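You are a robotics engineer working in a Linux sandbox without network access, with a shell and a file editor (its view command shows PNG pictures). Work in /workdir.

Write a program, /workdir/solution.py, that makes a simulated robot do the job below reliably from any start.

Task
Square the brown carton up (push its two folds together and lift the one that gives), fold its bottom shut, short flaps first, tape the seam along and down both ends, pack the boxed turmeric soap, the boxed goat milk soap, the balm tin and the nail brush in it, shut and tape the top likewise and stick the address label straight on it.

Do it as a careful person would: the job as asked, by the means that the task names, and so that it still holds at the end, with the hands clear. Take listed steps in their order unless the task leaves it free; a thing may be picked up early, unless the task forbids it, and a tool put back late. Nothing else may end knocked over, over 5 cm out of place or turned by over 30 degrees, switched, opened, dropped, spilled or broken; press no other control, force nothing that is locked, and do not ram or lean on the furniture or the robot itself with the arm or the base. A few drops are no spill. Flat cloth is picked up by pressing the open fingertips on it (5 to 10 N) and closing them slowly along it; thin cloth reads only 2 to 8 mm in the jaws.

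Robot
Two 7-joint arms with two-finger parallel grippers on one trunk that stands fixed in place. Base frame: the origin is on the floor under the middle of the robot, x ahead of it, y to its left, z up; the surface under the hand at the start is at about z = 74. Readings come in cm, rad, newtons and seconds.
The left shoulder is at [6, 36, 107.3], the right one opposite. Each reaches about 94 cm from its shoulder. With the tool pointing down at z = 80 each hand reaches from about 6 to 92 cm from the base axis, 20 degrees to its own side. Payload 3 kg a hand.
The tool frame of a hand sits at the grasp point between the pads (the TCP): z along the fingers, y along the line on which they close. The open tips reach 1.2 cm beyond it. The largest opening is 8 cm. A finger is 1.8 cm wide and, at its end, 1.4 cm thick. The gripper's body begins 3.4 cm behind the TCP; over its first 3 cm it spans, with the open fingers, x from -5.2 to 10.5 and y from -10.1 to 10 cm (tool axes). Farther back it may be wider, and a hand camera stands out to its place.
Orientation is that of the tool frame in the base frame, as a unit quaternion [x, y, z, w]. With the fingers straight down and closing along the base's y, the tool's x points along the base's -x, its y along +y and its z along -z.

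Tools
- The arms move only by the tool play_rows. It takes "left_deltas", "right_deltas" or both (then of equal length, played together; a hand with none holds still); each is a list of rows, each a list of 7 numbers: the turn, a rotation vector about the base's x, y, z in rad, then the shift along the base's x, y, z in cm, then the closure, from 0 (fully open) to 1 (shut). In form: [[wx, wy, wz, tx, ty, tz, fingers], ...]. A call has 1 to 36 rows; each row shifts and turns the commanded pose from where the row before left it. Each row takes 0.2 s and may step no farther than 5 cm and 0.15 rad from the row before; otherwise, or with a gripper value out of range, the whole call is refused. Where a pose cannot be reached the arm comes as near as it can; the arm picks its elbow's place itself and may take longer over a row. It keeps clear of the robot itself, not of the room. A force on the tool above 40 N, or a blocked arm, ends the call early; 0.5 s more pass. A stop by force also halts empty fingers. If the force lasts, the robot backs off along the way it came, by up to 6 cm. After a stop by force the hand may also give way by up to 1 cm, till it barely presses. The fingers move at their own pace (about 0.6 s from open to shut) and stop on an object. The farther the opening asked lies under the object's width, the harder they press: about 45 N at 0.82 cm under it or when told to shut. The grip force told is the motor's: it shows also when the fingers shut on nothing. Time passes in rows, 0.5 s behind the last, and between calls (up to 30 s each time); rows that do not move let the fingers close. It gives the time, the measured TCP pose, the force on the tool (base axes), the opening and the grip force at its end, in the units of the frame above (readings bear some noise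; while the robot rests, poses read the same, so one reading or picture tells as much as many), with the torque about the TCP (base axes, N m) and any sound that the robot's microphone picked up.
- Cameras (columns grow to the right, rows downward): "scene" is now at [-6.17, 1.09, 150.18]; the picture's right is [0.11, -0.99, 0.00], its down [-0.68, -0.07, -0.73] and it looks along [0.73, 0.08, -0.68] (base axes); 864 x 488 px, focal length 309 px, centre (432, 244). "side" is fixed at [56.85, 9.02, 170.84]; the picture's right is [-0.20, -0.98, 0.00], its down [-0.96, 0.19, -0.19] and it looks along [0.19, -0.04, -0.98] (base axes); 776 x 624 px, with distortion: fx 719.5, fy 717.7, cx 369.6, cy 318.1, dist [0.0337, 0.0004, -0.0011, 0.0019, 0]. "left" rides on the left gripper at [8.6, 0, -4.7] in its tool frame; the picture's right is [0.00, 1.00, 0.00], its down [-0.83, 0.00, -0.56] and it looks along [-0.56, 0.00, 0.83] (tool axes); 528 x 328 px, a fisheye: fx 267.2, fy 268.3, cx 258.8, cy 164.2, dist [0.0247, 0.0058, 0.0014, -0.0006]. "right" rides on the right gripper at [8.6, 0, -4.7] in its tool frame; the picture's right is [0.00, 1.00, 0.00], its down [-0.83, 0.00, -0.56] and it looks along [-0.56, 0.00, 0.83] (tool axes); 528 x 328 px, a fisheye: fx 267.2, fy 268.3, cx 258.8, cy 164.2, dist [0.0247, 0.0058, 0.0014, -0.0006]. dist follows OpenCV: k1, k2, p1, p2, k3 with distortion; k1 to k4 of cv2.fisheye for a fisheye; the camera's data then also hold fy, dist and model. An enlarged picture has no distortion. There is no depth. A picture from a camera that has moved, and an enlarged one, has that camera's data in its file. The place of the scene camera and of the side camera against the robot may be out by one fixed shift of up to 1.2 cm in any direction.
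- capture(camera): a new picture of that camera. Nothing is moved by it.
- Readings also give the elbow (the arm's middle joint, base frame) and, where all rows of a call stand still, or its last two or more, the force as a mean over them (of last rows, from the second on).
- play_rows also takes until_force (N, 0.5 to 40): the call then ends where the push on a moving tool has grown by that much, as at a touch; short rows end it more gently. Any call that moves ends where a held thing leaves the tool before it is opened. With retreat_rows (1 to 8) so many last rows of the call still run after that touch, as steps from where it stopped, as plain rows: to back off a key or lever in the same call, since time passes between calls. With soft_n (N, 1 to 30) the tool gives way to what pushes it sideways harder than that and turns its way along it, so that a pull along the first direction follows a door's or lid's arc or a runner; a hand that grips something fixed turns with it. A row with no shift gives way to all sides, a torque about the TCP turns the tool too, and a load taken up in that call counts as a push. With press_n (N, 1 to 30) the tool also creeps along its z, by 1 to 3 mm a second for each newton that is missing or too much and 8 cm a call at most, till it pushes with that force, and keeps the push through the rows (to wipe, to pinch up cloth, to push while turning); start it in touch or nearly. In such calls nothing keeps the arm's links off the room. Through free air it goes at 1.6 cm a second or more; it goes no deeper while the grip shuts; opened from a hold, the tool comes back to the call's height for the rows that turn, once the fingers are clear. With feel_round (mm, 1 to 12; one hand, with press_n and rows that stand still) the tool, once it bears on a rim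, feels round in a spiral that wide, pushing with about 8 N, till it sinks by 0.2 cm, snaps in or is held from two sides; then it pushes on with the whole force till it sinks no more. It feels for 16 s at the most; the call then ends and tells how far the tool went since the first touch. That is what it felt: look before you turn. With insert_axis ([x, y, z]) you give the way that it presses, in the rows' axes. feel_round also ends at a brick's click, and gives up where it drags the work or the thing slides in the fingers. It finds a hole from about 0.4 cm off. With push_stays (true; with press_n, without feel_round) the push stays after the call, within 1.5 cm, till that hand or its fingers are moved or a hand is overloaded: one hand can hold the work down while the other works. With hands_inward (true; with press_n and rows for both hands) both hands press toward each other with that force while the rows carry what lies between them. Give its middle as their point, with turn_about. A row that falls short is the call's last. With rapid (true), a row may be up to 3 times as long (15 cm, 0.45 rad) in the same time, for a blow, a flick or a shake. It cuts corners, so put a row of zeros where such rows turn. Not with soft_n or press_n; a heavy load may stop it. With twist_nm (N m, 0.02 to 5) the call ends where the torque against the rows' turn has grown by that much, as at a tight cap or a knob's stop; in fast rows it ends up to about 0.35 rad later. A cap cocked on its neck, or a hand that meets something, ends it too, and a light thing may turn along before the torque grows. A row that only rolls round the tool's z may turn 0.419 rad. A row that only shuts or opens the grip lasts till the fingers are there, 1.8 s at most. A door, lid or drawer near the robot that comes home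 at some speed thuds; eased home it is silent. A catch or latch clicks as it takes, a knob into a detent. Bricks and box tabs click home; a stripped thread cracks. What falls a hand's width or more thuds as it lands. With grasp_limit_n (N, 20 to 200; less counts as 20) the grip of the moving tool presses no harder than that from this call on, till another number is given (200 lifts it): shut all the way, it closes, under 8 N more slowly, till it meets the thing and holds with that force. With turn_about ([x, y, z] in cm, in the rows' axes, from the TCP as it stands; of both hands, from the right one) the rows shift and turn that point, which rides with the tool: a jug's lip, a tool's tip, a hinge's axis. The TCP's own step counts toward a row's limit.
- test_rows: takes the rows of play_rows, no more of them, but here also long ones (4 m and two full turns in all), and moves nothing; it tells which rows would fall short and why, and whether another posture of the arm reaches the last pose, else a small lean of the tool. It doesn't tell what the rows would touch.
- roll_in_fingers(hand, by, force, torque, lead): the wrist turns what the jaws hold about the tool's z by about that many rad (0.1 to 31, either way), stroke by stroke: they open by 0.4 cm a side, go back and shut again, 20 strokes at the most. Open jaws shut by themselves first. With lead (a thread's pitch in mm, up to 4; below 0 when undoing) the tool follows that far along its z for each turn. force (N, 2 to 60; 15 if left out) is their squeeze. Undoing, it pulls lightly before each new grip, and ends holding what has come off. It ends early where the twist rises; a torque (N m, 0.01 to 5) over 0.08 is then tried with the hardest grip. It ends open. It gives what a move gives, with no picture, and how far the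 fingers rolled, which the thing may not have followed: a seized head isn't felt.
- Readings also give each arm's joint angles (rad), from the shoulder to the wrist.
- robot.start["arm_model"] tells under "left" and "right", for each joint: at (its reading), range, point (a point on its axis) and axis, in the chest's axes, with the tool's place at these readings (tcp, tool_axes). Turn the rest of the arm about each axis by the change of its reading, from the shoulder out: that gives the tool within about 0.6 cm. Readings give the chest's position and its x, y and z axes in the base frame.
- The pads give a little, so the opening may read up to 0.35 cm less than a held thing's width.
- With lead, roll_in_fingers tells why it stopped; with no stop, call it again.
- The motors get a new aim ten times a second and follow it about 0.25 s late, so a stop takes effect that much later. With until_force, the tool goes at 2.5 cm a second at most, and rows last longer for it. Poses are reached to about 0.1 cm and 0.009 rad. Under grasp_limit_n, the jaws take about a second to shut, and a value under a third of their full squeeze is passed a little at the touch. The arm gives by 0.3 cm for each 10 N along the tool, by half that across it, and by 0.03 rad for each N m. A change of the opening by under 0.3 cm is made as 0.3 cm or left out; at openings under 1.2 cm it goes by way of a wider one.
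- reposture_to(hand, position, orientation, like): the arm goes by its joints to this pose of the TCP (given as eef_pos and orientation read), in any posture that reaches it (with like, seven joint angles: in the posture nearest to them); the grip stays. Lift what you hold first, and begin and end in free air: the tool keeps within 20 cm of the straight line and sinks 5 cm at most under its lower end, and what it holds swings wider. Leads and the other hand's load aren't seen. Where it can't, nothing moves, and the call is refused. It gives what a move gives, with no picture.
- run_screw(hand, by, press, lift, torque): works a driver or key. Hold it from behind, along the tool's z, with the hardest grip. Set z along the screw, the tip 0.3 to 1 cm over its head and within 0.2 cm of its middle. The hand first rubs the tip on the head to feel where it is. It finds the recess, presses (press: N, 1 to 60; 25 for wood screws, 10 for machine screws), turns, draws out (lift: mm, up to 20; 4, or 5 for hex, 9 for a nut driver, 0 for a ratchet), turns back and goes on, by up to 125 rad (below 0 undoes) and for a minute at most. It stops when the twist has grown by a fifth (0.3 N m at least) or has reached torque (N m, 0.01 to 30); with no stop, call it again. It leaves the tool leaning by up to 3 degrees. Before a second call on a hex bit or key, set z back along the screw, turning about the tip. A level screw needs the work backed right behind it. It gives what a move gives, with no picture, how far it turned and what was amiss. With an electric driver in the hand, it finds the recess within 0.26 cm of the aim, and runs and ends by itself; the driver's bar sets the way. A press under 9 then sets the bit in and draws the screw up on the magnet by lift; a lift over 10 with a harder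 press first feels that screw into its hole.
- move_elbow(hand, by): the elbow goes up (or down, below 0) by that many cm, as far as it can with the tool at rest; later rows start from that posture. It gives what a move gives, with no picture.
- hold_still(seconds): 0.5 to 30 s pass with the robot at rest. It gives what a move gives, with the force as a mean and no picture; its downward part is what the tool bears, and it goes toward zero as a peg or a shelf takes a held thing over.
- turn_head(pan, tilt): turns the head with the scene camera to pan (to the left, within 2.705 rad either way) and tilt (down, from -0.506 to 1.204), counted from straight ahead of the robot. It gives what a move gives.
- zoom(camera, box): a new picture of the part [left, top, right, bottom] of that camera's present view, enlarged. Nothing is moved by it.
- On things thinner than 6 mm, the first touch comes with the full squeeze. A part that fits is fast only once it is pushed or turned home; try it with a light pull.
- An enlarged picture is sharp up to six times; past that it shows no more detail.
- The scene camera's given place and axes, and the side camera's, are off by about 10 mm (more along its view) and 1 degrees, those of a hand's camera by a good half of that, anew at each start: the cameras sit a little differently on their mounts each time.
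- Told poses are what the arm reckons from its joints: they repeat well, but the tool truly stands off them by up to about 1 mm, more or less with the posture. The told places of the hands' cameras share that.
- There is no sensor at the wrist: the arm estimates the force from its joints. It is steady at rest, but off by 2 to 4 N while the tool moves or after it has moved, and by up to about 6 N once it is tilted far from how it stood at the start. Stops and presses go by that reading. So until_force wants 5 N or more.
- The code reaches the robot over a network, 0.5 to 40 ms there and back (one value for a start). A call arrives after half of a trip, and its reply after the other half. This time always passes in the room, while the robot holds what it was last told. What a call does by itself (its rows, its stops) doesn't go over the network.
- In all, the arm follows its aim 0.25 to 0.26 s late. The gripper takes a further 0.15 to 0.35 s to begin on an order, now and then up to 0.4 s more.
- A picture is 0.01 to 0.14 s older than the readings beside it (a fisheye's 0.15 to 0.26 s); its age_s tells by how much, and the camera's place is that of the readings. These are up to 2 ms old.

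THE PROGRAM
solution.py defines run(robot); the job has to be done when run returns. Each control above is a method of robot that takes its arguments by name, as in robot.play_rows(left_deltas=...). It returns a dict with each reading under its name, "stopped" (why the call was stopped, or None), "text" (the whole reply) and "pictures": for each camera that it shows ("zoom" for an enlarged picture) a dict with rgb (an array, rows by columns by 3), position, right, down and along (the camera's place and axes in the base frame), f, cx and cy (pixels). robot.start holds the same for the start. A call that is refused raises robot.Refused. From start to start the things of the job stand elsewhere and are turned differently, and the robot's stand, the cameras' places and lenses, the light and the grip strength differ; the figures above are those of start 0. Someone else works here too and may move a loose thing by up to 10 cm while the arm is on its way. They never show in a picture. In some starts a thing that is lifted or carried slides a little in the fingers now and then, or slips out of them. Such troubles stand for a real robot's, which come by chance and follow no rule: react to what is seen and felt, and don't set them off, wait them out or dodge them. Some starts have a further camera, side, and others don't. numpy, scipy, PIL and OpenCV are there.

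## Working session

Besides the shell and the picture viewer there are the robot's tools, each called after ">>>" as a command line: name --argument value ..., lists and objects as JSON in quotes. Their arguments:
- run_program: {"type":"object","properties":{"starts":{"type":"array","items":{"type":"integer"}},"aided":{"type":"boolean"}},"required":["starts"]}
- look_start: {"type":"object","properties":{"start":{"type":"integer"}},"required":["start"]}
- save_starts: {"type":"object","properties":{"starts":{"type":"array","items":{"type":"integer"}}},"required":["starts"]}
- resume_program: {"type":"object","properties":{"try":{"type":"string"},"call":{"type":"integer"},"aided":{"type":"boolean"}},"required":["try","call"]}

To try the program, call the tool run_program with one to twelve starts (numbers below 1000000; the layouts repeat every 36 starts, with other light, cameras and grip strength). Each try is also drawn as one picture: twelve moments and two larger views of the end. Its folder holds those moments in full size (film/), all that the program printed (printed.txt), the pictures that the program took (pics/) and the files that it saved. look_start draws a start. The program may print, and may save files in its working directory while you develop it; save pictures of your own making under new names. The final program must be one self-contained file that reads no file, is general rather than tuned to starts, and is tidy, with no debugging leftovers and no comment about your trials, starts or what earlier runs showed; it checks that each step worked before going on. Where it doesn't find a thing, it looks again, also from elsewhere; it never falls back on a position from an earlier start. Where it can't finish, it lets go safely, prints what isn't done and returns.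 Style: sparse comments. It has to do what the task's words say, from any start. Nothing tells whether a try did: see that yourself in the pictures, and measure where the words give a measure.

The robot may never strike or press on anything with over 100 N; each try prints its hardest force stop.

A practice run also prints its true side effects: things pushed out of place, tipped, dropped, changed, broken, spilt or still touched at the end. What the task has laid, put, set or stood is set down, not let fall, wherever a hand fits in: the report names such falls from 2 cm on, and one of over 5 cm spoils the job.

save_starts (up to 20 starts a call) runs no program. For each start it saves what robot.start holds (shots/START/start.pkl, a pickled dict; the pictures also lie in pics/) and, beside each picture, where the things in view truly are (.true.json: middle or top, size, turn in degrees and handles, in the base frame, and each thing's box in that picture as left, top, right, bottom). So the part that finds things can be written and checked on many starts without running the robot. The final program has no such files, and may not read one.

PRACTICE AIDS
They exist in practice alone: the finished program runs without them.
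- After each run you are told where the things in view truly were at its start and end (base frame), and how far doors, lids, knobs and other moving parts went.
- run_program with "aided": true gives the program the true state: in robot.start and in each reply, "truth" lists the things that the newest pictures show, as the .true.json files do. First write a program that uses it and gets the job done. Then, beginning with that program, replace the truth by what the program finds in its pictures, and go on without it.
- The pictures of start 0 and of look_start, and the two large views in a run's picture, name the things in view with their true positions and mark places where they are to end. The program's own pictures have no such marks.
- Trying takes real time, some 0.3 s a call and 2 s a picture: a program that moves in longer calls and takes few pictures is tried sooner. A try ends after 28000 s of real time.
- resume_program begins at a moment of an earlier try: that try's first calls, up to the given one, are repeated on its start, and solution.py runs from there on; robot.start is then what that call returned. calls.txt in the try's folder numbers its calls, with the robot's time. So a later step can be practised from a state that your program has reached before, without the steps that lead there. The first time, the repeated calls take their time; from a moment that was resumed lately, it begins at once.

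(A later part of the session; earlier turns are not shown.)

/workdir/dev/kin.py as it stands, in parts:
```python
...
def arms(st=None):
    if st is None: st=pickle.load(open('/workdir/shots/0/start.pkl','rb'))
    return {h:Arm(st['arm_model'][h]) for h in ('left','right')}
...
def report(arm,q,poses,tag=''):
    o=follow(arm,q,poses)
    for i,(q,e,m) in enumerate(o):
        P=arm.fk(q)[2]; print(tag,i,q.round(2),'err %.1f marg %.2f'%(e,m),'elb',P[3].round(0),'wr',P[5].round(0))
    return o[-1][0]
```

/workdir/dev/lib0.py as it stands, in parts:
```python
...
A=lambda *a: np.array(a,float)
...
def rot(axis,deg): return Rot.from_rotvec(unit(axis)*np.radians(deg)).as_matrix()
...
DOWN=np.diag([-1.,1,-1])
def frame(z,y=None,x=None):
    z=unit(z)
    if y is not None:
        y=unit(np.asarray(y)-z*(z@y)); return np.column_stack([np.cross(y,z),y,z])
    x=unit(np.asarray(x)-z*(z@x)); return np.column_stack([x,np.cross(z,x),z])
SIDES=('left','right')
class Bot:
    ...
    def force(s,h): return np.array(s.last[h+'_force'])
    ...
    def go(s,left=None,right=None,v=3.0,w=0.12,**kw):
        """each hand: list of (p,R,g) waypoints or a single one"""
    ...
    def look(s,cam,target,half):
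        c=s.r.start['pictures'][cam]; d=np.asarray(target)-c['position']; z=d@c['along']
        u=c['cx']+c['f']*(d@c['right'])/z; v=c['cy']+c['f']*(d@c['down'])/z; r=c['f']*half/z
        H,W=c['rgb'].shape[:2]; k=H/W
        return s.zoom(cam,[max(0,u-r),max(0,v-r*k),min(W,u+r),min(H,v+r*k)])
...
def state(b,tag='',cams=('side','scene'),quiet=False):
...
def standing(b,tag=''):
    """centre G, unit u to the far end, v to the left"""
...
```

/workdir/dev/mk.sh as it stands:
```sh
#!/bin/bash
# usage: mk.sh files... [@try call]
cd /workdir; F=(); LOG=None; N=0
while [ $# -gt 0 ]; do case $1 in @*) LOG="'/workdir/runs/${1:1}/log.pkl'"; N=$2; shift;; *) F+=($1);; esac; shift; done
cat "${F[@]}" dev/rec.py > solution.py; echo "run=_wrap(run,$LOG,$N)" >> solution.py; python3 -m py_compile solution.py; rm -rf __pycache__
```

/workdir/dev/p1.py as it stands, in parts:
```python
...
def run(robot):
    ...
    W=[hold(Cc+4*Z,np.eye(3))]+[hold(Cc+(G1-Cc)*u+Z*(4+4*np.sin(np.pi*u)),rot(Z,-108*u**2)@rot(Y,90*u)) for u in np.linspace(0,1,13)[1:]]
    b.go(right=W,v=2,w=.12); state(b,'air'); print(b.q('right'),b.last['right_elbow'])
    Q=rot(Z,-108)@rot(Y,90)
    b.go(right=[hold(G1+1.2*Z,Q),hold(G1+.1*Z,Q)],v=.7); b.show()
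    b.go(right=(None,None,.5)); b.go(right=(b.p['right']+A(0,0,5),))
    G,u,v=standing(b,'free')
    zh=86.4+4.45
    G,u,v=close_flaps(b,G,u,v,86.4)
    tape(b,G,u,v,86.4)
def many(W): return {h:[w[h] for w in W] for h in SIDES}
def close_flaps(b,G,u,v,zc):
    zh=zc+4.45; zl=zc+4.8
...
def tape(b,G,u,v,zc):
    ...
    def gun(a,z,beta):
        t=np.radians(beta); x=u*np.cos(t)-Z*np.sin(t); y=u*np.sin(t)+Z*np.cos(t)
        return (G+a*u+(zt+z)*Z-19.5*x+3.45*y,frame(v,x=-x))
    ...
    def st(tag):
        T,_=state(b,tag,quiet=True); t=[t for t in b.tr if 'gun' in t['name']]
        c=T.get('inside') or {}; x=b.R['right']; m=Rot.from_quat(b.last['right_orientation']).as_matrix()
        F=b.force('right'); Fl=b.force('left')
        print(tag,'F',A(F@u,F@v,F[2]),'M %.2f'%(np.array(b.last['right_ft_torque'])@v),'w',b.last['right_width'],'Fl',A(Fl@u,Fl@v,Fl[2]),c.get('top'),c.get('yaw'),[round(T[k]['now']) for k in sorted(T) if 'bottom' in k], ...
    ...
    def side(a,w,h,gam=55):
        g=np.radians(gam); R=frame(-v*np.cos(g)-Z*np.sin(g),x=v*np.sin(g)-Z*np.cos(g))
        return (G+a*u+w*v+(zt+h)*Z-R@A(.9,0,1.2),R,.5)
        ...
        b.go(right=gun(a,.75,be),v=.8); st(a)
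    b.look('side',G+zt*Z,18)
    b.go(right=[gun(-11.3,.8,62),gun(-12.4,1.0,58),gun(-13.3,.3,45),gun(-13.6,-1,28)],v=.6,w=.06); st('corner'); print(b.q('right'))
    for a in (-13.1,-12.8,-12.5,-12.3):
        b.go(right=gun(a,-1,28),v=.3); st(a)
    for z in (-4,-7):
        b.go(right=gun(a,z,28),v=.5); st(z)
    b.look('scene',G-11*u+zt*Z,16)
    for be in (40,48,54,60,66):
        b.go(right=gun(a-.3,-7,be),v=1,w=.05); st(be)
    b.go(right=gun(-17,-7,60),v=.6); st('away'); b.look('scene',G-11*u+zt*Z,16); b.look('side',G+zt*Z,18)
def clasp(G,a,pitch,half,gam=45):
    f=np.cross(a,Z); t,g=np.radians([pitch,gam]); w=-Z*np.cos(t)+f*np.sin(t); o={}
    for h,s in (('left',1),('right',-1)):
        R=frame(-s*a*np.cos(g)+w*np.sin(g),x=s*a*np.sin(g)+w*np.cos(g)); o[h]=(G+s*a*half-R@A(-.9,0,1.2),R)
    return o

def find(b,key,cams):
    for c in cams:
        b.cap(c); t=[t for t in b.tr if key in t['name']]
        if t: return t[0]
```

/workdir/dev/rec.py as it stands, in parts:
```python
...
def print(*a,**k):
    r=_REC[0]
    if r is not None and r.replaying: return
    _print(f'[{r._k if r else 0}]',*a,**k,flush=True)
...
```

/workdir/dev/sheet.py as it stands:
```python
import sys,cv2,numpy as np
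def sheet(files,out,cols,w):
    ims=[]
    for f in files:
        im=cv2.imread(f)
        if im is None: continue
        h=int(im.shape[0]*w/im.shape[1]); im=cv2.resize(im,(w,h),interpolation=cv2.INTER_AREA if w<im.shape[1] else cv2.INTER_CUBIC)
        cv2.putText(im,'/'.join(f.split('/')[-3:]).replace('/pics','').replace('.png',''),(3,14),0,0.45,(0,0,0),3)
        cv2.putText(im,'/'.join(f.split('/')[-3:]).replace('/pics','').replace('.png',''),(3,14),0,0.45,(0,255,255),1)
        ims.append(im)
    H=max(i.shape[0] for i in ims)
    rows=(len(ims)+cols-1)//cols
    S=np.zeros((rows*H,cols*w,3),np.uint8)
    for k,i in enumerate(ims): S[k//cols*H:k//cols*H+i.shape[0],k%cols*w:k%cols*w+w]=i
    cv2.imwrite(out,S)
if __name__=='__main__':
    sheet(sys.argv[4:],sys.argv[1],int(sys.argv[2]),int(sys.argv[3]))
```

>>> resume_program --try "037_start26" --call 75 --aided true

```text
start 26: the program ran to its end; ended at 227 s after 73 calls; force stops 0; side effects: order carton front bottom is still touched; order gun is still touched; picture: runs/046_start26/film.png
truly, at the start (base frame, cm): brown carton middle [68.6, -0.9, 74.2], turned -103.0 degrees; boxed turmeric soap middle [62.9, 23.7, 75.8], turned -96.0 degrees; brown carton inside top [64.5, 0.1, 81.8], turned -103.0 degrees; boxed goat milk soap middle [64.6, 35.6, 75.8], turned -91.0 degrees; balm tin middle [72.7, 21.8, 75.8], turned -98.0 degrees; nail brush middle [74.8, 33.6, 75.9], turned -104.0 degrees; address label middle [88.2, 23.1, 81.5], turned -93.0 degrees; brown carton back bottom flap middle [56.7, -13.5, 75.1], turned to 0.0 degrees (shut 90.0, open 0.0); brown carton front bottom flap middle [60.2, 1.1, 74.2], turned to 0.0 degrees (shut 90.0, open 0.0); brown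 carton right bottom flap middle [56.3, -17.0, 74.4], turned to -0.0 degrees (shut 90.0, open 0.0); brown carton left bottom flap middle [61.4, 4.4, 74.8], turned to 0.0 degrees (shut 90.0, open 0.0); brown carton back wall middle [65.1, -15.5, 75.1], turned to 178.0 degrees (shut 90.0, open 0.0); brown carton left wall middle [69.4, 2.5, 74.8], turned to 2.0 degrees (shut 90.0, open 0.0); brown carton back top flap middle [73.5, -17.5, 75.1], turned to 0.0 degrees (shut 90.0, open 0.0); goods mat middle [68.9, 28.9, 74.2], turned -98.0 degrees; brown carton front top flap middle [77.0, -2.9, 74.2], turned to 0.0 degrees (shut 90.0, open 0.0)
truly, at the end (base frame, cm): brown carton middle [70.2, 3.1, 86.4], turned 167.0 degrees; boxed turmeric soap middle [62.9, 23.7, 75.8], turned -96.0 degrees; brown carton inside top [68.5, -4.4, 90.6], turned 167.0 degrees; boxed goat milk soap middle [64.6, 35.6, 75.8], turned -91.0 degrees; balm tin middle [72.7, 21.8, 75.8], turned -98.0 degrees; nail brush middle [74.8, 33.6, 75.9], turned -104.0 degrees; address label middle [88.2, 23.1, 81.5], turned -93.0 degrees; brown carton front bottom flap middle [69.4, -0.7, 91.2], turned to 90.4 degrees (shut 90.0, open 0.0); red tape gun middle [48.2, 1.7, 99.5], turned -17.0 degrees; brown carton right bottom flap middle [61.0, -2.9, 90.8], turned to 90.7 degrees (shut 90.0, open 0.0); brown carton back bottom flap middle [67.1, -8.0, 91.2], turned to 90.3 degrees (shut 90.0, open 0.0); brown carton left bottom flap middle [75.5, -5.8, 90.6], turned to 93.8 degrees (shut 90.0, open 0.0); brown carton right wall middle [57.3, -1.9, 86.4], turned to 87.5 degrees (shut 90.0, open 0.0); brown carton left wall middle [79.1, -6.8, 86.4], turned to 87.5 degrees (shut 90.0, open 0.0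); brown carton back wall middle [66.2, -11.8, 86.4], turned to 92.5 degrees (shut 90.0, open 0.0); brown carton front top flap middle [70.2, 3.0, 77.8], turned to 0.5 degrees (shut 90.0, open 0.0)
truly, parts that move: brown carton back bottom flap turns from 90 (shut) to 0 (open) degrees: 0 at the start, 0 to 90.3 on the way, 90.3 at the end; brown carton front bottom flap turns from 90 (shut) to 0 (open) degrees: 0 at the start, 0 to 90.4 on the way, 90.4 at the end; brown carton right bottom flap turns from 90 (shut) to 0 (open) degrees: -0 at the start, -0 to 90.9 on the way, 90.7 at the end; brown carton left bottom flap turns from 90 (shut) to 0 (open) degrees: 0 at the start, 0 to 93.9 on the way, 93.8 at the end; brown carton back wall turns from 90 (shut) to 0 (open) degrees: 178 at the start, 92.5 to 178 on the way, 92.5 at the end; brown carton left wall turns from 90 (shut) to 0 (open) degrees: 2 at the start, 2 to 87.5 on the way, 87.5 at the end; brown carton back top flap turns from 90 (shut) to 0 (open) degrees: 0 at the start, 0 to 0.5 on the way, 0.3 at the end; brown carton front top flap turns from 90 (shut) to 0 (open) degrees: 0 at the start, 0 to 1.5 on the way, 0.5 at the end
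Fl [-2.23  2.64  1.2 ] [67.0, -4.4, 90.6] 162.0 [90, 90, 94, 91] [91.3, 122.4] []
[110] [-0.12  0.76  0.65  1.53  0.21  0.93 -1.63]
[112] pressed F [-3.91  1.67  6.8 ] M 0.14 w 2.2 Fl [-6.6  0.9 12.7] [67.0, -4.4, 90.6] 162.0 [90, 90, 91] [91.3, 122.4] []
[113]    >> heard: rip, rip
[114] 0 F [-2.9   1.48  7.2 ] M -0.14 w 2.2 Fl [-6.07  0.87 12.2 ] [67.0, -4.4, 90.6] 162.0 [90, 90, 91] [91.1, 123.6] []
[115]    >> heard: rip
[116] -5 F [-2.64  1.66  7.4 ] M -0.26 w 2.2 Fl [-6.16  0.84 12.3 ] [67.0, -4.4, 90.6] 162.0 [90, 90, 94] [91.0, 124.1] []
[117]    >> heard: rip, rip
[118] -10 F [-3.93  2.72  6.1 ] M -0.45 w 2.18 Fl [-6.35  1.09 12.5 ] [67.0, -4.4, 90.6] 162.0 [90, 90, 94] [90.9, 123.7] []
[121] corner F [-3.17  3.6  -0.7 ] M 0.09 w 2.2 Fl [-6.07  0.55 12.5 ] [67.0, -4.4, 90.6] 162.0 [90, 90, 94, 91] [89.2, 114.6] []
[121] [ 0.03 -0.12  0.7   2.69  2.56  1.15 -0.72]
[123] -13.1 F [-5.01  2.16 -1.6 ] M 0.13 w 2.2 Fl [-7.23  0.91 13.5 ] [67.0, -4.4, 90.6] 162.0 [90, 90, 94, 91] [89.1, 114.5] []
[125] -12.8 F [-6.67  4.04  0.1 ] M 0.30 w 2.2 Fl [-6.32  0.68 13.3 ] [67.0, -4.4, 90.6] 162.0 [90, 90, 94, 91] [89.0, 114.6] []
[126]    >> heard: rip
[127] -12.5 F [-10.06   3.14  -0.1 ] M 0.56 w 2.2 Fl [-2.44 -0.27 12.8 ] [67.1, -4.5, 90.6] 162.0 [90, 90, 94, 91] [88.9, 114.6] []
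[129] -12.3 F [-10.6    3.18   1.1 ] M 0.68 w 2.2 Fl [-0.67 -0.53 12.  ] [67.1, -4.5, 90.6] 162.0 [90, 90, 94, 91] [88.8, 114.6] []
[130]    >> heard: rip
[131] -4 F [-8.65  2.34  0.7 ] M 0.67 w 2.2 Fl [-0.67 -0.85 13.  ] [67.1, -4.5, 90.6] 162.0 [90, 90, 94, 91] [85.7, 111.6] []
[133] -7 F [-8.89  3.74 -1.4 ] M 0.65 w 2.2 Fl [-0.7  -0.75 13.  ] [67.1, -4.5, 90.6] 163.0 [90, 90, 94, 91] [82.7, 108.6] []
[136] 40 F [-6.87  3.66 -2.1 ] M 0.47 w 2.21 Fl [-0.38 -0.44 12.4 ] [67.2, -4.4, 90.6] 163.0 [90, 90, 94, 91] [82.9, 112.3] []
[137]    >> heard: snap
[138] 48 F [-8.97  1.71  0.7 ] M 0.36 w 2.21 Fl [-0.86 -0.28 12.9 ] [67.2, -4.4, 90.6] 163.0 [90, 90, 94, 91] [83.0, 114.2] []
[140] 54 F [-13.21   1.49   1.5 ] M 0.66 w 2.21 Fl [ 1.14 -0.26  9.6 ] [67.5, -4.4, 90.6] 164.0 [90, 90, 94, 91] [83.0, 115.3] []
[142] 60 F [-15.42   1.51   7.4 ] M 0.77 w 2.21 Fl [ 2.5   0.71 10.3 ] [67.9, -4.4, 90.6] 166.0 [90, 90, 94, 91] [83.1, 116.1] []
[144] 66 F [-21.11   1.87  12.  ] M 0.96 w 2.22 Fl [3.14 1.02 8.8 ] [68.6, -4.4, 90.6] 167.0 [90, 90, 94, 91] [83.3, 116.5] []
[146] away F [-5.18  1.05 -1.8 ] M -0.03 w 2.21 Fl [ 0.07  0.76 10.1 ] [68.5, -4.4, 90.6] 167.0 [90, 90, 94, 91] [83.0, 115.9] []
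```

```bash
cd /workdir; python3 dev/sheet.py dev/s.png 2 600 $(ls runs/046_start26/pics/*zoom.png | tail -2)
```

```text
(no output)
```

View /workdir/dev/s.png

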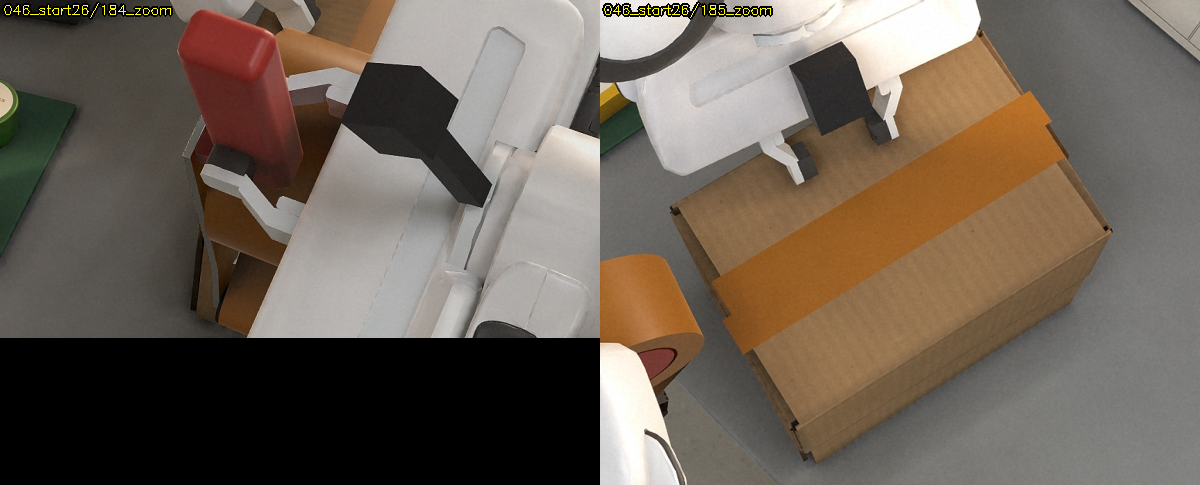

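```bash
cd /workdir; cat > dev/t.py <<'E'
import sys; sys.path.insert(0,'/workdir/dev')
exec(open('/workdir/dev/lib0.py').read()); exec(open('/workdir/dev/p1.py').read())
from kin import *
ar=arms()
q0={'left':np.array([-0.12,0.76,0.66,1.54,0.21,0.93,-1.63]),'right':np.array([-0.082,0.143,0.082,2.136,-0.017,0.866,0.01])}
for yaw in (-18,-8):
  u=rot(Z,yaw)@X; v=np.cross(Z,u)
  for h in SIDES:
    P=[clasp(A(66,-4,95),v,0,14,40)[h]]+[clasp(A(x,-4,z),v,p,7.85,40)[h] for x,z,p in ((66,84.4,50),(65,91,10),(63,85.4,-40),(63,85.4,62),(65,91,15),(66,81,-28))]
    print(yaw,h); report(ar[h],q0[h],P)
E
python3 dev/t.py
```

```text
-18 left
 0 [-0.38  0.82  0.74  1.54  0.4   1.08 -1.89] err 0.0 marg 0.91 elb [ 33.  41. 124.] wr [ 67.  27. 111.]
 1 [-0.66  1.35  1.17  1.92  0.28  0.11 -2.82] err 0.0 marg 0.38 elb [ 36.  49. 111.] wr [56. 20. 95.]
 2 [-0.41  0.86  0.87  1.74  0.4   0.74 -2.04] err 0.0 marg 0.60 elb [ 34.  41. 124.] wr [ 62.  21. 106.]
 3 [-0.05  1.13  0.5   1.11  0.43  1.56 -1.37] err 0.0 marg 0.59 elb [ 38.  34. 114.] wr [ 72.  21. 100.]
 4 [-0.8   1.55  1.23  2.08 -0.05 -0.05 -2.84] err 0.0 marg 0.17 elb [ 34.  53. 105.] wr [51. 21. 92.]
 5 [-0.51  0.93  0.98  1.8   0.29  0.63 -2.05] err 0.0 marg 0.37 elb [ 34.  44. 123.] wr [ 61.  21. 105.]
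 6 [-0.04  1.21  0.51  1.05  0.38  1.41 -1.54] err 0.0 marg 0.51 elb [ 38.  33. 112.] wr [72. 21. 97.]
-18 right
 0 [-0.22  0.21  0.41  2.26  1.31  0.7  -2.17] err 0.0 marg 0.70 elb [ 20. -36. 137.] wr [ 50. -29. 112.]
 1 [ 1.21  0.7  -0.85  2.26  2.7   0.94 -3.46] err 0.0 marg 0.17 elb [ 20. -15. 128.] wr [ 47. -19.  99.]
 2 [ 1.16  0.48 -0.91  2.21  1.85  0.89 -2.44] err 0.0 marg 0.42 elb [ 20. -21. 133.] wr [ 50. -21. 108.]
 3 [ 0.68  0.68 -0.6   1.97  1.49  1.44 -1.72] err 0.0 marg 0.87 elb [ 28. -24. 128.] wr [ 58. -28. 102.]
 4 [ 1.53  0.88 -1.05  2.4   2.86  1.11 -3.52] err 4.7 marg 0.00 elb [ 14.  -9. 124.] wr [ 42. -18.  98.]
 5 [ 1.31  0.57 -1.05  2.23  1.97  0.94 -2.51] err 0.0 marg 0.10 elb [ 18. -18. 132.] wr [ 49. -21. 108.]
 6 [ 0.7   0.78 -0.59  1.9   1.6   1.31 -1.9 ] err 0.0 marg 0.87 elb [ 30. -22. 125.] wr [ 59. -26.  99.]
-8 left
 0 [-0.49  0.69  0.82  1.8   0.53  0.85 -1.88] err 0.0 marg 1.02 elb [ 30.  42. 128.] wr [ 62.  26. 110.]
 1 [-0.7   1.42  1.19  2.05  0.12 -0.18 -2.66] err 0.0 marg 0.31 elb [ 35.  51. 109.] wr [52. 18. 94.]
 2 [-0.51  0.83  0.97  1.92  0.45  0.5  -1.98] err 0.0 marg 0.55 elb [ 32.  43. 125.] wr [ 58.  20. 105.]
 3 [-0.2   1.01  0.61  1.44  0.48  1.29 -1.35] err 0.0 marg 0.72 elb [ 37.  37. 119.] wr [ 68.  22. 100.]
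 4 [-0.77  1.52  1.13  2.16 -0.4  -0.34 -2.44] err 0.0 marg 0.21 elb [ 34.  53. 105.] wr [47. 19. 89.]
 5 [-0.65  0.99  1.12  1.98  0.09  0.36 -1.82] err 0.0 marg 0.34 elb [ 33.  47. 122.] wr [ 56.  21. 103.]
 6 [-0.22  1.11  0.66  1.39  0.36  1.11 -1.48] err 0.0 marg 0.62 elb [ 38.  38. 115.] wr [68. 22. 96.]
-8 right
 0 [-0.29  0.33  0.43  2.11  1.08  0.83 -2.14] err 0.0 marg 0.77 elb [ 23. -38. 135.] wr [ 55. -31. 112.]
 1 [ 0.62  0.54 -0.35  2.16  2.38  0.88 -3.65] err 0.1 marg 0.00 elb [ 26. -25. 130.] wr [ 51. -22. 100.]
 2 [ 0.7   0.41 -0.48  2.11  1.58  0.88 -2.47] err 0.0 marg 0.41 elb [ 23. -26. 133.] wr [ 54. -23. 108.]
 3 [ 0.44  0.71 -0.37  1.8   1.25  1.46 -1.7 ] err 0.0 marg 0.98 elb [ 31. -27. 126.] wr [ 62. -29. 102.]
 4 [ 1.45  0.96 -1.08  2.37  2.8   1.31 -3.46] err 0.0 marg 0.07 elb [ 17.  -9. 122.] wr [ 44. -21.  97.]
 5 [ 1.19  0.62 -1.02  2.14  1.83  1.11 -2.55] err 0.0 marg 0.28 elb [ 21. -18. 130.] wr [ 53. -23. 108.]
 6 [ 0.64  0.87 -0.59  1.74  1.47  1.44 -1.91] err 0.0 marg 0.86 elb [ 32. -23. 122.] wr [ 63. -27.  99.]
```

```bash
cd /workdir; cat > dev/t.py <<'E'
import sys; sys.path.insert(0,'/workdir/dev')
exec(open('/workdir/dev/lib0.py').read()); exec(open('/workdir/dev/p1.py').read())
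from kin import *
ar=arms()
def clasp(G,a,pitch,half,gam=22):
    f=np.cross(a,Z); t,g=np.radians([pitch,gam]); w=-Z*np.cos(t)+f*np.sin(t); o={}
    for h,s in (('left',1),('right',-1)):
        R=frame(-s*a*np.cos(g)+w*np.sin(g),x=-s*a*np.sin(g)-w*np.cos(g)); o[h]=(G+s*a*half-R@A(.9,0,1.2),R)
    return o
q0={'left':np.array([0.07, -0.209, 0.082, 2.416, 0.021, 0.935, 0.14]),'right':np.array([-0.082,0.143,0.082,2.136,-0.017,0.866,0.01])}
for yaw in (-18,-8):
  u=rot(Z,yaw)@X; v=np.cross(Z,u)
  for h in SIDES:
    s=1 if h=='left' else -1
    P=[(A(60,-4+25*s,100),DOWN),(A(62,-4+20*s,100),frame(-Z,x=-s*v))]+[clasp(A(66,-4,95),v,0,14)[h]]+[clasp(A(x,-4,z),v,p,7.85)[h] for x,z,p in ((66,84.4,50),(65,91,10),(63,85.4,-40),(63,85.4,62),(65,91,15),(66,81,-28))]
    print(yaw,h); report(ar[h],q0[h],P)
E
python3 dev/t.py
```

```text
-18 left
 0 [ 0.12  0.12  0.15  2.11 -0.02  0.91  0.29] err 0.0 marg 0.76 elb [ 18.  33. 138.] wr [ 52.  23. 121.]
 1 [ 0.5   0.21 -0.16  1.98  0.04  0.95  1.57] err 0.0 marg 0.51 elb [ 20.  30. 136.] wr [ 54.  19. 121.]
 2 [ 0.17  0.79 -0.09  1.42  1.2   1.53  0.89] err 0.0 marg 0.74 elb [ 34.  32. 124.] wr [ 70.  29. 107.]
 3 [ 0.09  0.88  0.15  1.62  1.49  1.18 -0.23] err 0.0 marg 0.85 elb [ 35.  32. 121.] wr [64. 23. 96.]
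 4 [0.13 0.76 0.11 1.58 1.21 1.28 0.66] err 0.0 marg 0.90 elb [ 33.  32. 124.] wr [ 66.  23. 104.]
 5 [ 0.25  1.03 -0.08  1.27  1.16  1.68  1.49] err 0.0 marg 0.59 elb [ 37.  29. 117.] wr [70. 23. 97.]
 6 [ 0.05  0.8   0.2   1.77  1.58  1.18 -0.53] err 0.0 marg 0.77 elb [ 34.  33. 123.] wr [61. 24. 96.]
 7 [0.08 0.76 0.17 1.61 1.21 1.23 0.57] err 0.0 marg 0.96 elb [ 33.  32. 125.] wr [ 65.  23. 104.]
 8 [0.19 1.17 0.   1.11 1.11 1.57 1.33] err 0.0 marg 0.56 elb [ 38.  30. 112.] wr [72. 23. 93.]
-18 right
 0 [-0.01  0.07  0.14  2.17 -0.01  0.9   0.14] err 0.0 marg 0.86 elb [ 16. -35. 138.] wr [ 51. -30. 121.]
 1 [ 0.65  0.17 -0.46  2.07  0.09  0.93  2.03] err 0.0 marg 0.05 elb [ 18. -31. 137.] wr [ 53. -25. 121.]
 2 [ 0.51  0.3  -0.46  2.27  1.72  1.15  0.67] err 0.0 marg 0.29 elb [ 22. -31. 135.] wr [ 51. -33. 109.]
 3 [ 0.31  0.56 -0.09  2.2   2.31  1.09 -0.58] err 0.0 marg 0.56 elb [ 29. -30. 130.] wr [ 51. -26.  97.]
 4 [0.1  0.39 0.12 2.2  1.86 0.91 0.37] err 0.0 marg 0.69 elb [ 25. -33. 133.] wr [ 52. -26. 105.]
 5 [-0.08  0.6   0.22  2.09  1.52  1.13  1.23] err 0.0 marg 0.85 elb [ 31. -36. 129.] wr [ 55. -30.  98.]
 6 [-0.38  0.61  0.58  2.28  2.28  0.94 -1.08] err 0.0 marg 0.59 elb [ 30. -41. 129.] wr [ 49. -28.  98.]
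 7 [-0.63  0.59  0.91  2.19  1.75  0.57  0.16] err 0.0 marg 0.66 elb [ 27. -44. 131.] wr [ 52. -26. 106.]
 8 [-0.48  0.87  0.68  1.98  1.3   0.76  1.04] err 0.0 marg 0.86 elb [ 34. -44. 123.] wr [ 56. -29.  95.]
-8 left
 0 [ 0.12  0.12  0.15  2.11 -0.02  0.91  0.29] err 0.0 marg 0.76 elb [ 18.  33. 138.] wr [ 52.  23. 121.]
 1 [ 0.6   0.22 -0.27  1.98  0.07  0.95  1.73] err 0.0 marg 0.35 elb [ 19.  30. 136.] wr [ 54.  19. 121.]
 2 [ 0.28  0.62 -0.2   1.71  1.36  1.4   0.82] err 0.0 marg 0.60 elb [ 31.  31. 128.] wr [ 64.  29. 108.]
 3 [ 0.15  0.78  0.11  1.8   1.74  1.09 -0.34] err 0.0 marg 0.95 elb [ 34.  31. 124.] wr [60. 22. 96.]
 4 [0.12 0.65 0.14 1.78 1.37 1.12 0.6 ] err 0.0 marg 1.01 elb [ 31.  32. 128.] wr [ 61.  23. 104.]
 5 [0.19 0.88 0.01 1.55 1.23 1.47 1.44] err 0.0 marg 0.64 elb [ 35.  30. 121.] wr [66. 24. 97.]
 6 [-0.06  0.74  0.35  1.93  1.75  1.03 -0.67] err 0.0 marg 0.87 elb [ 33.  35. 125.] wr [57. 23. 97.]
 7 [-0.07  0.67  0.37  1.81  1.3   1.    0.51] err 0.0 marg 1.02 elb [ 32.  35. 127.] wr [ 61.  22. 104.]
 8 [0.08 1.01 0.16 1.43 1.14 1.32 1.27] err 0.0 marg 0.72 elb [ 37.  32. 117.] wr [67. 24. 94.]
-8 right
 0 [-0.01  0.07  0.14  2.17 -0.01  0.9   0.14] err 0.0 marg 0.86 elb [ 16. -35. 138.] wr [ 51. -30. 121.]
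 1 [ 0.47  0.16 -0.27  2.07  0.05  0.92  1.89] err 0.0 marg 0.19 elb [ 18. -32. 137.] wr [ 53. -26. 121.]
 2 [ 0.26  0.4  -0.26  2.09  1.51  1.26  0.72] err 0.0 marg 0.45 elb [ 25. -33. 133.] wr [ 56. -35. 109.]
 3 [ 0.12  0.62  0.05  2.08  2.02  1.08 -0.52] err 0.0 marg 0.85 elb [ 31. -33. 128.] wr [ 54. -28.  97.]
 4 [-0.01  0.46  0.17  2.09  1.6   1.    0.45] err 0.0 marg 0.94 elb [ 27. -35. 132.] wr [ 55. -28. 105.]
 5 [-0.04  0.68  0.15  1.93  1.33  1.27  1.31] err 0.0 marg 0.77 elb [ 32. -36. 127.] wr [ 59. -31.  98.]
 6 [-0.33  0.63  0.5   2.19  2.    0.96 -0.9 ] err 0.0 marg 0.85 elb [ 30. -40. 129.] wr [ 52. -29.  97.]
 7 [-0.46  0.56  0.67  2.1   1.49  0.77  0.34] err 0.0 marg 0.87 elb [ 28. -41. 131.] wr [ 55. -28. 105.]
 8 [-0.28  0.86  0.44  1.83  1.18  1.01  1.14] err 0.0 marg 0.87 elb [ 35. -41. 122.] wr [ 60. -31.  94.]
```

```bash
cd /workdir; python3 - <<'E'
s=open('dev/p1.py').read()
i=s.index("    for be in (40,48,54,60,66)"); j=s.index("def find")
s=s[:i]+'''    for be in (40,44,47,50,53):
        b.go(right=gun(a-.3,-7,be),v=1,w=.05); snap='snap' in b.last['text']; st(be)
        if snap: break
    b.go(right=gun(-16,-6,be),v=.6); st('away')
    p,R=gun(-16,-2,be)
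    b.go(right=[(p-14*v+5*u,R),(A(60,-38,96),Rg@DOWN),(pg+5*Z,)],v=2,w=.1); b.go(right=(pg+.05*Z,),v=.6); b.go(right=(None,None,.3)); b.go(right=(pg+14*Z,))
    b.go(left=[side(0,7,3),side(-3,16,10)]); state(b,'done'); b.look('scene',G-11*u+(zt-4)*Z,14)
def clasp(G,a,pitch,half,gam=22,g=.5):
    f=np.cross(a,Z); t,k=np.radians([pitch,gam]); w=-Z*np.cos(t)+f*np.sin(t); o={}
    for h,s in (('left',1),('right',-1)):
        R=frame(-s*a*np.cos(k)+w*np.sin(k),x=-s*a*np.sin(k)-w*np.cos(k)); o[h]=(G+s*a*half-R@A(.9,0,1.2),R,g)
    return o
def centre(b,tag=''):
    T,a=state(b,tag); P={k:A(*T[k]['centre']) for k in ('','back wall','left wall','right wall') if k in T}
    if 'left wall' in P and 'right wall' in P: return (P['left wall']+P['right wall'])/2
    if '' in P and 'back wall' in P: return (P['']+P['back wall'])/2
    print('no centre',list(T))
def flip(b):
    G,u,v=standing(b); c=centre(b); print(c)
    def sq(tag):
        print(tag,'squeeze %.1f'%((b.force('left')-b.force('right'))@v/2),b.force('left'),b.force('right'),b.q('left'),b.q('right'))
    b.go(left=[(A(60,24,102),DOWN),(A(62,20,102),frame(-Z,x=-v))],right=[(A(58,-30,100),DOWN),(A(58,-26,102),frame(-Z,x=Y))],w=.14)
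    b.go(**clasp(c+8*Z,v,20,14),w=.14)
    box=np.array([[a,z] for a in (-11.35,11.35) for z in (7.0,-10.4)])
    P=c*A(1,1,0)+84.4*Z
    for p0,goal,t0 in ((50,A(63,-3,0),0),(62,A(66,-4,0),90)):
        b.go(**clasp(P,v,p0,9.2),w=.14); sq('open')
        b.go(**clasp(P,v,p0,7.45),v=.3); sq('shut')
        W=[]
        for k in np.linspace(0,1,10):
            t=np.radians(t0+90*k); low=(-box[:,0]*np.sin(t)+box[:,1]*np.cos(t)).min()
            q=P+(goal-P)*k; q[2]=74-low+1.5; W.append(clasp(q,v,p0-90*k,7.45))
        b.go(**many(W[:5]),v=1.2,w=.08); sq('mid'); state(b)
        b.go(**many(W[5:]),v=1.2,w=.08); sq('end'); state(b)
        P=q-1.5*Z; b.go(**clasp(P,v,p0-90,7.45),v=.4); b.go(**clasp(P,v,p0-90,9.2),v=.6); state(b,'set')
    b.go(**clasp(P+5*Z,v,-20,12)); b.go(**clasp(P+20*Z,v,0,18,40)); print(centre(b,'up')); b.look('scene',P,20)
'''+s[j:]
s=s.replace("    tape(b,G,u,v,86.4)\n","    tape(b,G,u,v,86.4)\n    flip(b)\n")
open('dev/p1.py','w').write(s)
E
dev/mk.sh dev/lib0.py dev/p1.py @037_start26 75
```

```text
(no output)
```

>>> resume_program --try "037_start26" --call 75 --aided true

```text
start 26: the program ran to its end; ended at 279 s after 103 calls; force stops 0; side effects: none; picture: runs/047_start26/film.png
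truly, at the start (base frame, cm): brown carton middle [68.6, -0.9, 74.2], turned -103.0 degrees; boxed turmeric soap middle [62.9, 23.7, 75.8], turned -96.0 degrees; brown carton inside top [64.5, 0.1, 81.8], turned -103.0 degrees; boxed goat milk soap middle [64.6, 35.6, 75.8], turned -91.0 degrees; balm tin middle [72.7, 21.8, 75.8], turned -98.0 degrees; nail brush middle [74.8, 33.6, 75.9], turned -104.0 degrees; address label middle [88.2, 23.1, 81.5], turned -93.0 degrees; brown carton back bottom flap middle [56.7, -13.5, 75.1], turned to 0.0 degrees (shut 90.0, open 0.0); brown carton front bottom flap middle [60.2, 1.1, 74.2], turned to 0.0 degrees (shut 90.0, open 0.0); brown carton right bottom flap middle [56.3, -17.0, 74.4], turned to -0.0 degrees (shut 90.0, open 0.0); brown carton left bottom flap middle [61.4, 4.4, 74.8], turned to 0.0 degrees (shut 90.0, open 0.0); brown carton back wall middle [65.1, -15.5, 75.1], turned to 178.0 degrees (shut 90.0, open 0.0); brown carton left wall middle [69.4, 2.5, 74.8], turned to 2.0 degrees (shut 90.0, open 0.0); brown carton back top flap middle [73.5, -17.5, 75.1], turned to 0.0 degrees (shut 90.0, open 0.0); goods mat middle [68.9, 28.9, 74.2], turned -98.0 degrees; brown carton front top flap middle [77.0, -2.9, 74.2], turned to 0.0 degrees (shut 90.0, open 0.0)
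truly, at the end (base frame, cm): brown carton middle [70.0, 2.9, 86.4], turned 163.0 degrees; boxed turmeric soap middle [62.9, 23.7, 75.8], turned -96.0 degrees; brown carton inside top [67.8, -4.4, 90.6], turned 163.0 degrees; boxed goat milk soap middle [64.6, 35.6, 75.8], turned -91.0 degrees; balm tin middle [72.7, 21.8, 75.8], turned -98.0 degrees; nail brush middle [74.8, 33.6, 75.9], turned -104.0 degrees; address label middle [88.2, 23.1, 81.5], turned -93.0 degrees; brown carton back bottom flap middle [66.0, -7.9, 91.2], turned to 90.2 degrees (shut 90.0, open 0.0); brown carton front bottom flap middle [68.9, -0.7, 91.2], turned to 90.3 degrees (shut 90.0, open 0.0); brown carton back wall middle [64.9, -11.6, 86.4], turned to 92.6 degrees (shut 90.0, open 0.0); brown carton right bottom flap middle [60.4, -2.3, 90.8], turned to 90.3 degrees (shut 90.0, open 0.0); brown carton left bottom flap middle [74.6, -6.3, 90.6], turned to 93.1 degrees (shut 90.0, open 0.0); brown carton right wall middle [56.8, -1.1, 86.4], turned to 87.4 degrees (shut 90.0, open 0.0); brown carton back top flap middle [64.9, -11.6, 77.8], turned to 0.5 degrees (shut 90.0, open 0.0); brown carton front top flap middle [70.0, 2.9, 77.8], turned to 0.6 degrees (shut 90.0, open 0.0); brown carton left wall middle [78.2, -7.6, 86.4], turned to 87.4 degrees (shut 90.0, open 0.0)
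truly, parts that move: brown carton back bottom flap turns from 90 (shut) to 0 (open) degrees: 0 at the start, 0 to 90.3 on the way, 90.2 at the end; brown carton front bottom flap turns from 90 (shut) to 0 (open) degrees: 0 at the start, 0 to 90.4 on the way, 90.3 at the end; brown carton right bottom flap turns from 90 (shut) to 0 (open) degrees: -0 at the start, -0 to 90.9 on the way, 90.3 at the end; brown carton left bottom flap turns from 90 (shut) to 0 (open) degrees: 0 at the start, 0 to 93.9 on the way, 93.1 at the end; brown carton back wall turns from 90 (shut) to 0 (open) degrees: 178 at the start, 92.6 to 178 on the way, 92.6 at the end; brown carton left wall turns from 90 (shut) to 0 (open) degrees: 2 at the start, 2 to 87.4 on the way, 87.4 at the end; brown carton back top flap turns from 90 (shut) to 0 (open) degrees: 0 at the start, 0 to 1.3 on the way, 0.5 at the end; brown carton front top flap turns from 90 (shut) to 0 (open) degrees: 0 at the start, 0 to 1.5 on the way, 0.6 at the end
2 lB94 rB91 | in [67.2, -4.3, 90.6] 163.0 | c [69.5, 3.0, 86.4] 163.0 90 Fl [-0.8  1.5  0.7] Fr [-0.3  0.9 -0.2]
[154]  th 87.4 kB90 fB90 fT2 lB94 rB91 | in [67.2, -4.3, 90.6] 163.0 | c [69.5, 3.0, 86.4] 163.0 90 Fl [-0.8  1.5  0.7] Fr [-0.3  0.9 -0.2]
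[154] [66.85 -4.2  86.4 ]
[157] open squeeze -1.4 [-3.4  0.   1.3] [-4.2  3.1  2.6] [-0.4   1.09  0.79  1.63  0.97  0.81 -0.09] [-0.3   0.63  0.49  2.16  2.12  0.87 -0.73]
[158] shut squeeze 6.5 [0.1 7.2 0.8] [-4.3 -5.1  3. ] [-0.39  1.09  0.8   1.63  0.99  0.79 -0.1 ] [-0.28  0.65  0.5   2.13  2.14  0.85 -0.73]
[159] mid squeeze 6.2 [-0.9  7.5  1.3] [-5.1 -4.2  2.3] [-0.28  0.87  0.65  1.62  0.86  1.04  0.78] [-0.34  0.47  0.58  2.18  1.75  0.75  0.33]
[160]  th 87.4 kB90 kT1 fB90 fT1 lB93 rB91 rT0 | in [67.6, -4.3, 90.6] 163.0 | c [69.8, 3.0, 86.4] 163.0 90 Fl [-0.9  7.5  1.3] Fr [-5.1 -4.2  2.3]
[161] end squeeze 6.2 [-0.2  7.9  6.6] [-4.5 -3.8  5.2] [-0.15  1.03  0.48  1.35  0.76  1.44  1.62] [-0.37  0.63  0.55  2.09  1.4   0.98  1.27]
[162]  th 87.4 kB90 kT0 fB90 fT1 lB93 rB90 rT0 | in [67.4, -4.3, 90.6] 163.0 | c [69.7, 3.0, 86.4] 163.0 90 Fl [-0.2  7.9  6.6] Fr [-4.5 -3.8  5.2]
[165] set th 87.4 kB90 kT0 fB90 fT0 lB93 rB90 rT0 | in [67.3, -4.3, 90.6] 163.0 | c [69.6, 3.0, 86.4] 163.0 90 Fl [-3.5  2.1  2.5] Fr [-3.6  4.2  1.8]
[166] open squeeze -2.3 [-3.8 -0.3  0.7] [-4.5  4.7  1.6] [-0.56  1.07  0.9   1.82  1.05  0.75 -0.42] [-0.34  0.57  0.53  2.3   2.25  0.96 -1.04]
[167] shut squeeze 6.8 [-1.4  8.1  1.5] [-6.4 -4.6  3. ] [-0.55  1.08  0.92  1.83  1.07  0.72 -0.43] [-0.31  0.59  0.54  2.27  2.28  0.95 -1.04]
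[168] mid squeeze 6.7 [-1.6  7.6  0.5] [-6.8 -4.8  0.1] [-0.36  0.9   0.72  1.71  0.91  0.92  0.5 ] [-0.36  0.51  0.62  2.2   1.91  0.72 -0.02]
[169]  th 87.4 kB90 kT0 fB90 fT1 lB93 rB90 rT0 | in [67.8, -4.4, 90.6] 163.0 | c [70.1, 3.0, 86.4] 163.0 90 Fl [-1.6  7.6  0.5] Fr [-6.8 -4.8  0.1]
[170] end squeeze 6.7 [-1.5  8.7  3.3] [-4.7 -4.3  3.8] [-0.11  1.17  0.48  1.21  0.72  1.37  1.45] [-0.33  0.76  0.51  1.98  1.4   0.89  1.04]
[171]  th 87.4 kB90 kT0 fB90 fT1 lB93 rB90 rT0 | in [67.8, -4.4, 90.6] 163.0 | c [70.0, 2.9, 86.4] 163.0 90 Fl [-1.5  8.7  3.3] Fr [-4.7 -4.3  3.8]
[174] set th 87.4 kB90 kT0 fB90 fT1 lB93 rB90 rT0 | in [67.8, -4.4, 90.6] 163.0 | c [70.0, 2.9, 86.4] 163.0 90 Fl [-2.1  1.8  3.3] Fr [-2.   3.9  1.1]
[177] up th 87.4 kB90 kT0 fB90 fT1 lB93 rB90 | in [67.8, -4.4, 90.6] 163.0 | c [70.0, 2.9, 86.4] 163.0 90 Fl [-0.5  1.8  0.8] Fr [-2.8  2.2  1.6]
[177] [67.5  -4.35 86.4 ]
```

```bash
cd /workdir; ls runs/047_start26/film; sed -n 150,178p runs/047_start26/calls.txt | tr '\n' ';'; python3 dev/sheet.py dev/s.png 3 520 $(ls runs/047_start26/film/*.png | sed -n '9p;10p') $(ls runs/047_start26/pics/*zoom.png | tail -2) $(ls runs/047_start26/pics/*side.png | tail -7 | head -2)
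```

```text
00_152s.png
01_167s.png
02_175s.png
03_186s.png
04_198s.png
05_210s.png
06_222s.png
07_234s.png
08_248s.png
09_264s.png
10_278s.png
11_279s.png
150 238.9 s play_rows;151 239.0 s capture;152 239.0 s zoom;153 239.1 s capture;154 239.1 s capture;155 245.0 s play_rows;156 247.5 s play_rows;157 248.9 s play_rows;158 250.7 s play_rows;159 254.1 s play_rows;160 254.1 s capture;161 257.8 s play_rows;162 257.8 s capture;163 259.2 s play_rows;164 260.3 s play_rows;165 260.4 s capture;166 263.7 s play_rows;167 265.4 s play_rows;168 268.8 s play_rows;169 268.8 s capture;170 272.4 s play_rows;171 272.4 s capture;172 273.8 s play_rows;173 274.9 s play_rows;174 275.0 s capture;175 275.9 s play_rows;176 278.5 s play_rows;177 278.5 s capture;178 278.6 s zoom;
```

View /workdir/dev/s.png

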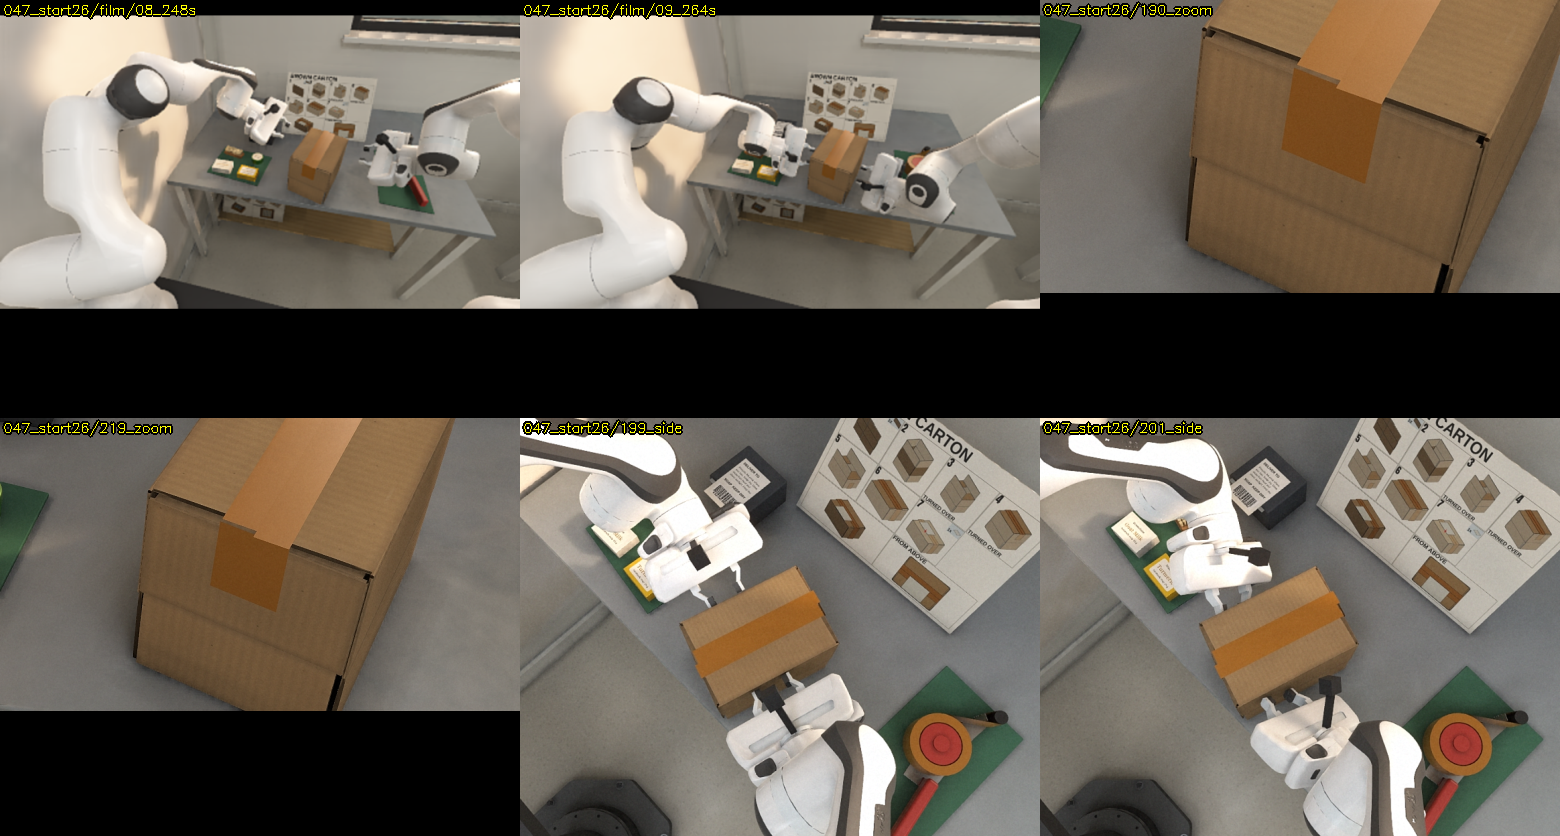

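```bash
cd /workdir; cp dev/p1.py dev/e.py; cat >> dev/e.py <<'E'
_flip=flip
def flip(b):
    _flip(b)
    G,u,v=standing(b); c=centre(b); P=c*A(1,1,0)+87*Z
    b.go(**clasp(P+6*Z,v,0,13,22))
    for gam in (22,10,0):
        b.go(**clasp(P,v,0,9,gam)); F0=(b.force('left')-b.force('right'))@v/2
        for half in (7.45,7.0):
            b.go(**clasp(P,v,0,half,gam),v=.3); F=(b.force('left')-b.force('right'))@v/2-F0
            b.go(**clasp(P+1.5*Z,v,0,half,gam),v=.3); T,_=state(b,quiet=True); z=T['inside']['top'][2]
            b.last=b.r.hold_still(seconds=3); T,_=state(b,quiet=True)
            print(gam,half,'F %.1f'%F,'rose %.1f %.1f'%(z-90.6,T['inside']['top'][2]-90.6))
            b.go(**clasp(P,v,0,half,gam),v=.3)
        b.go(**clasp(P,v,0,9,gam),v=.6)
E
dev/mk.sh dev/lib0.py dev/e.py @047_start26 178
```

```text
(no output)
```

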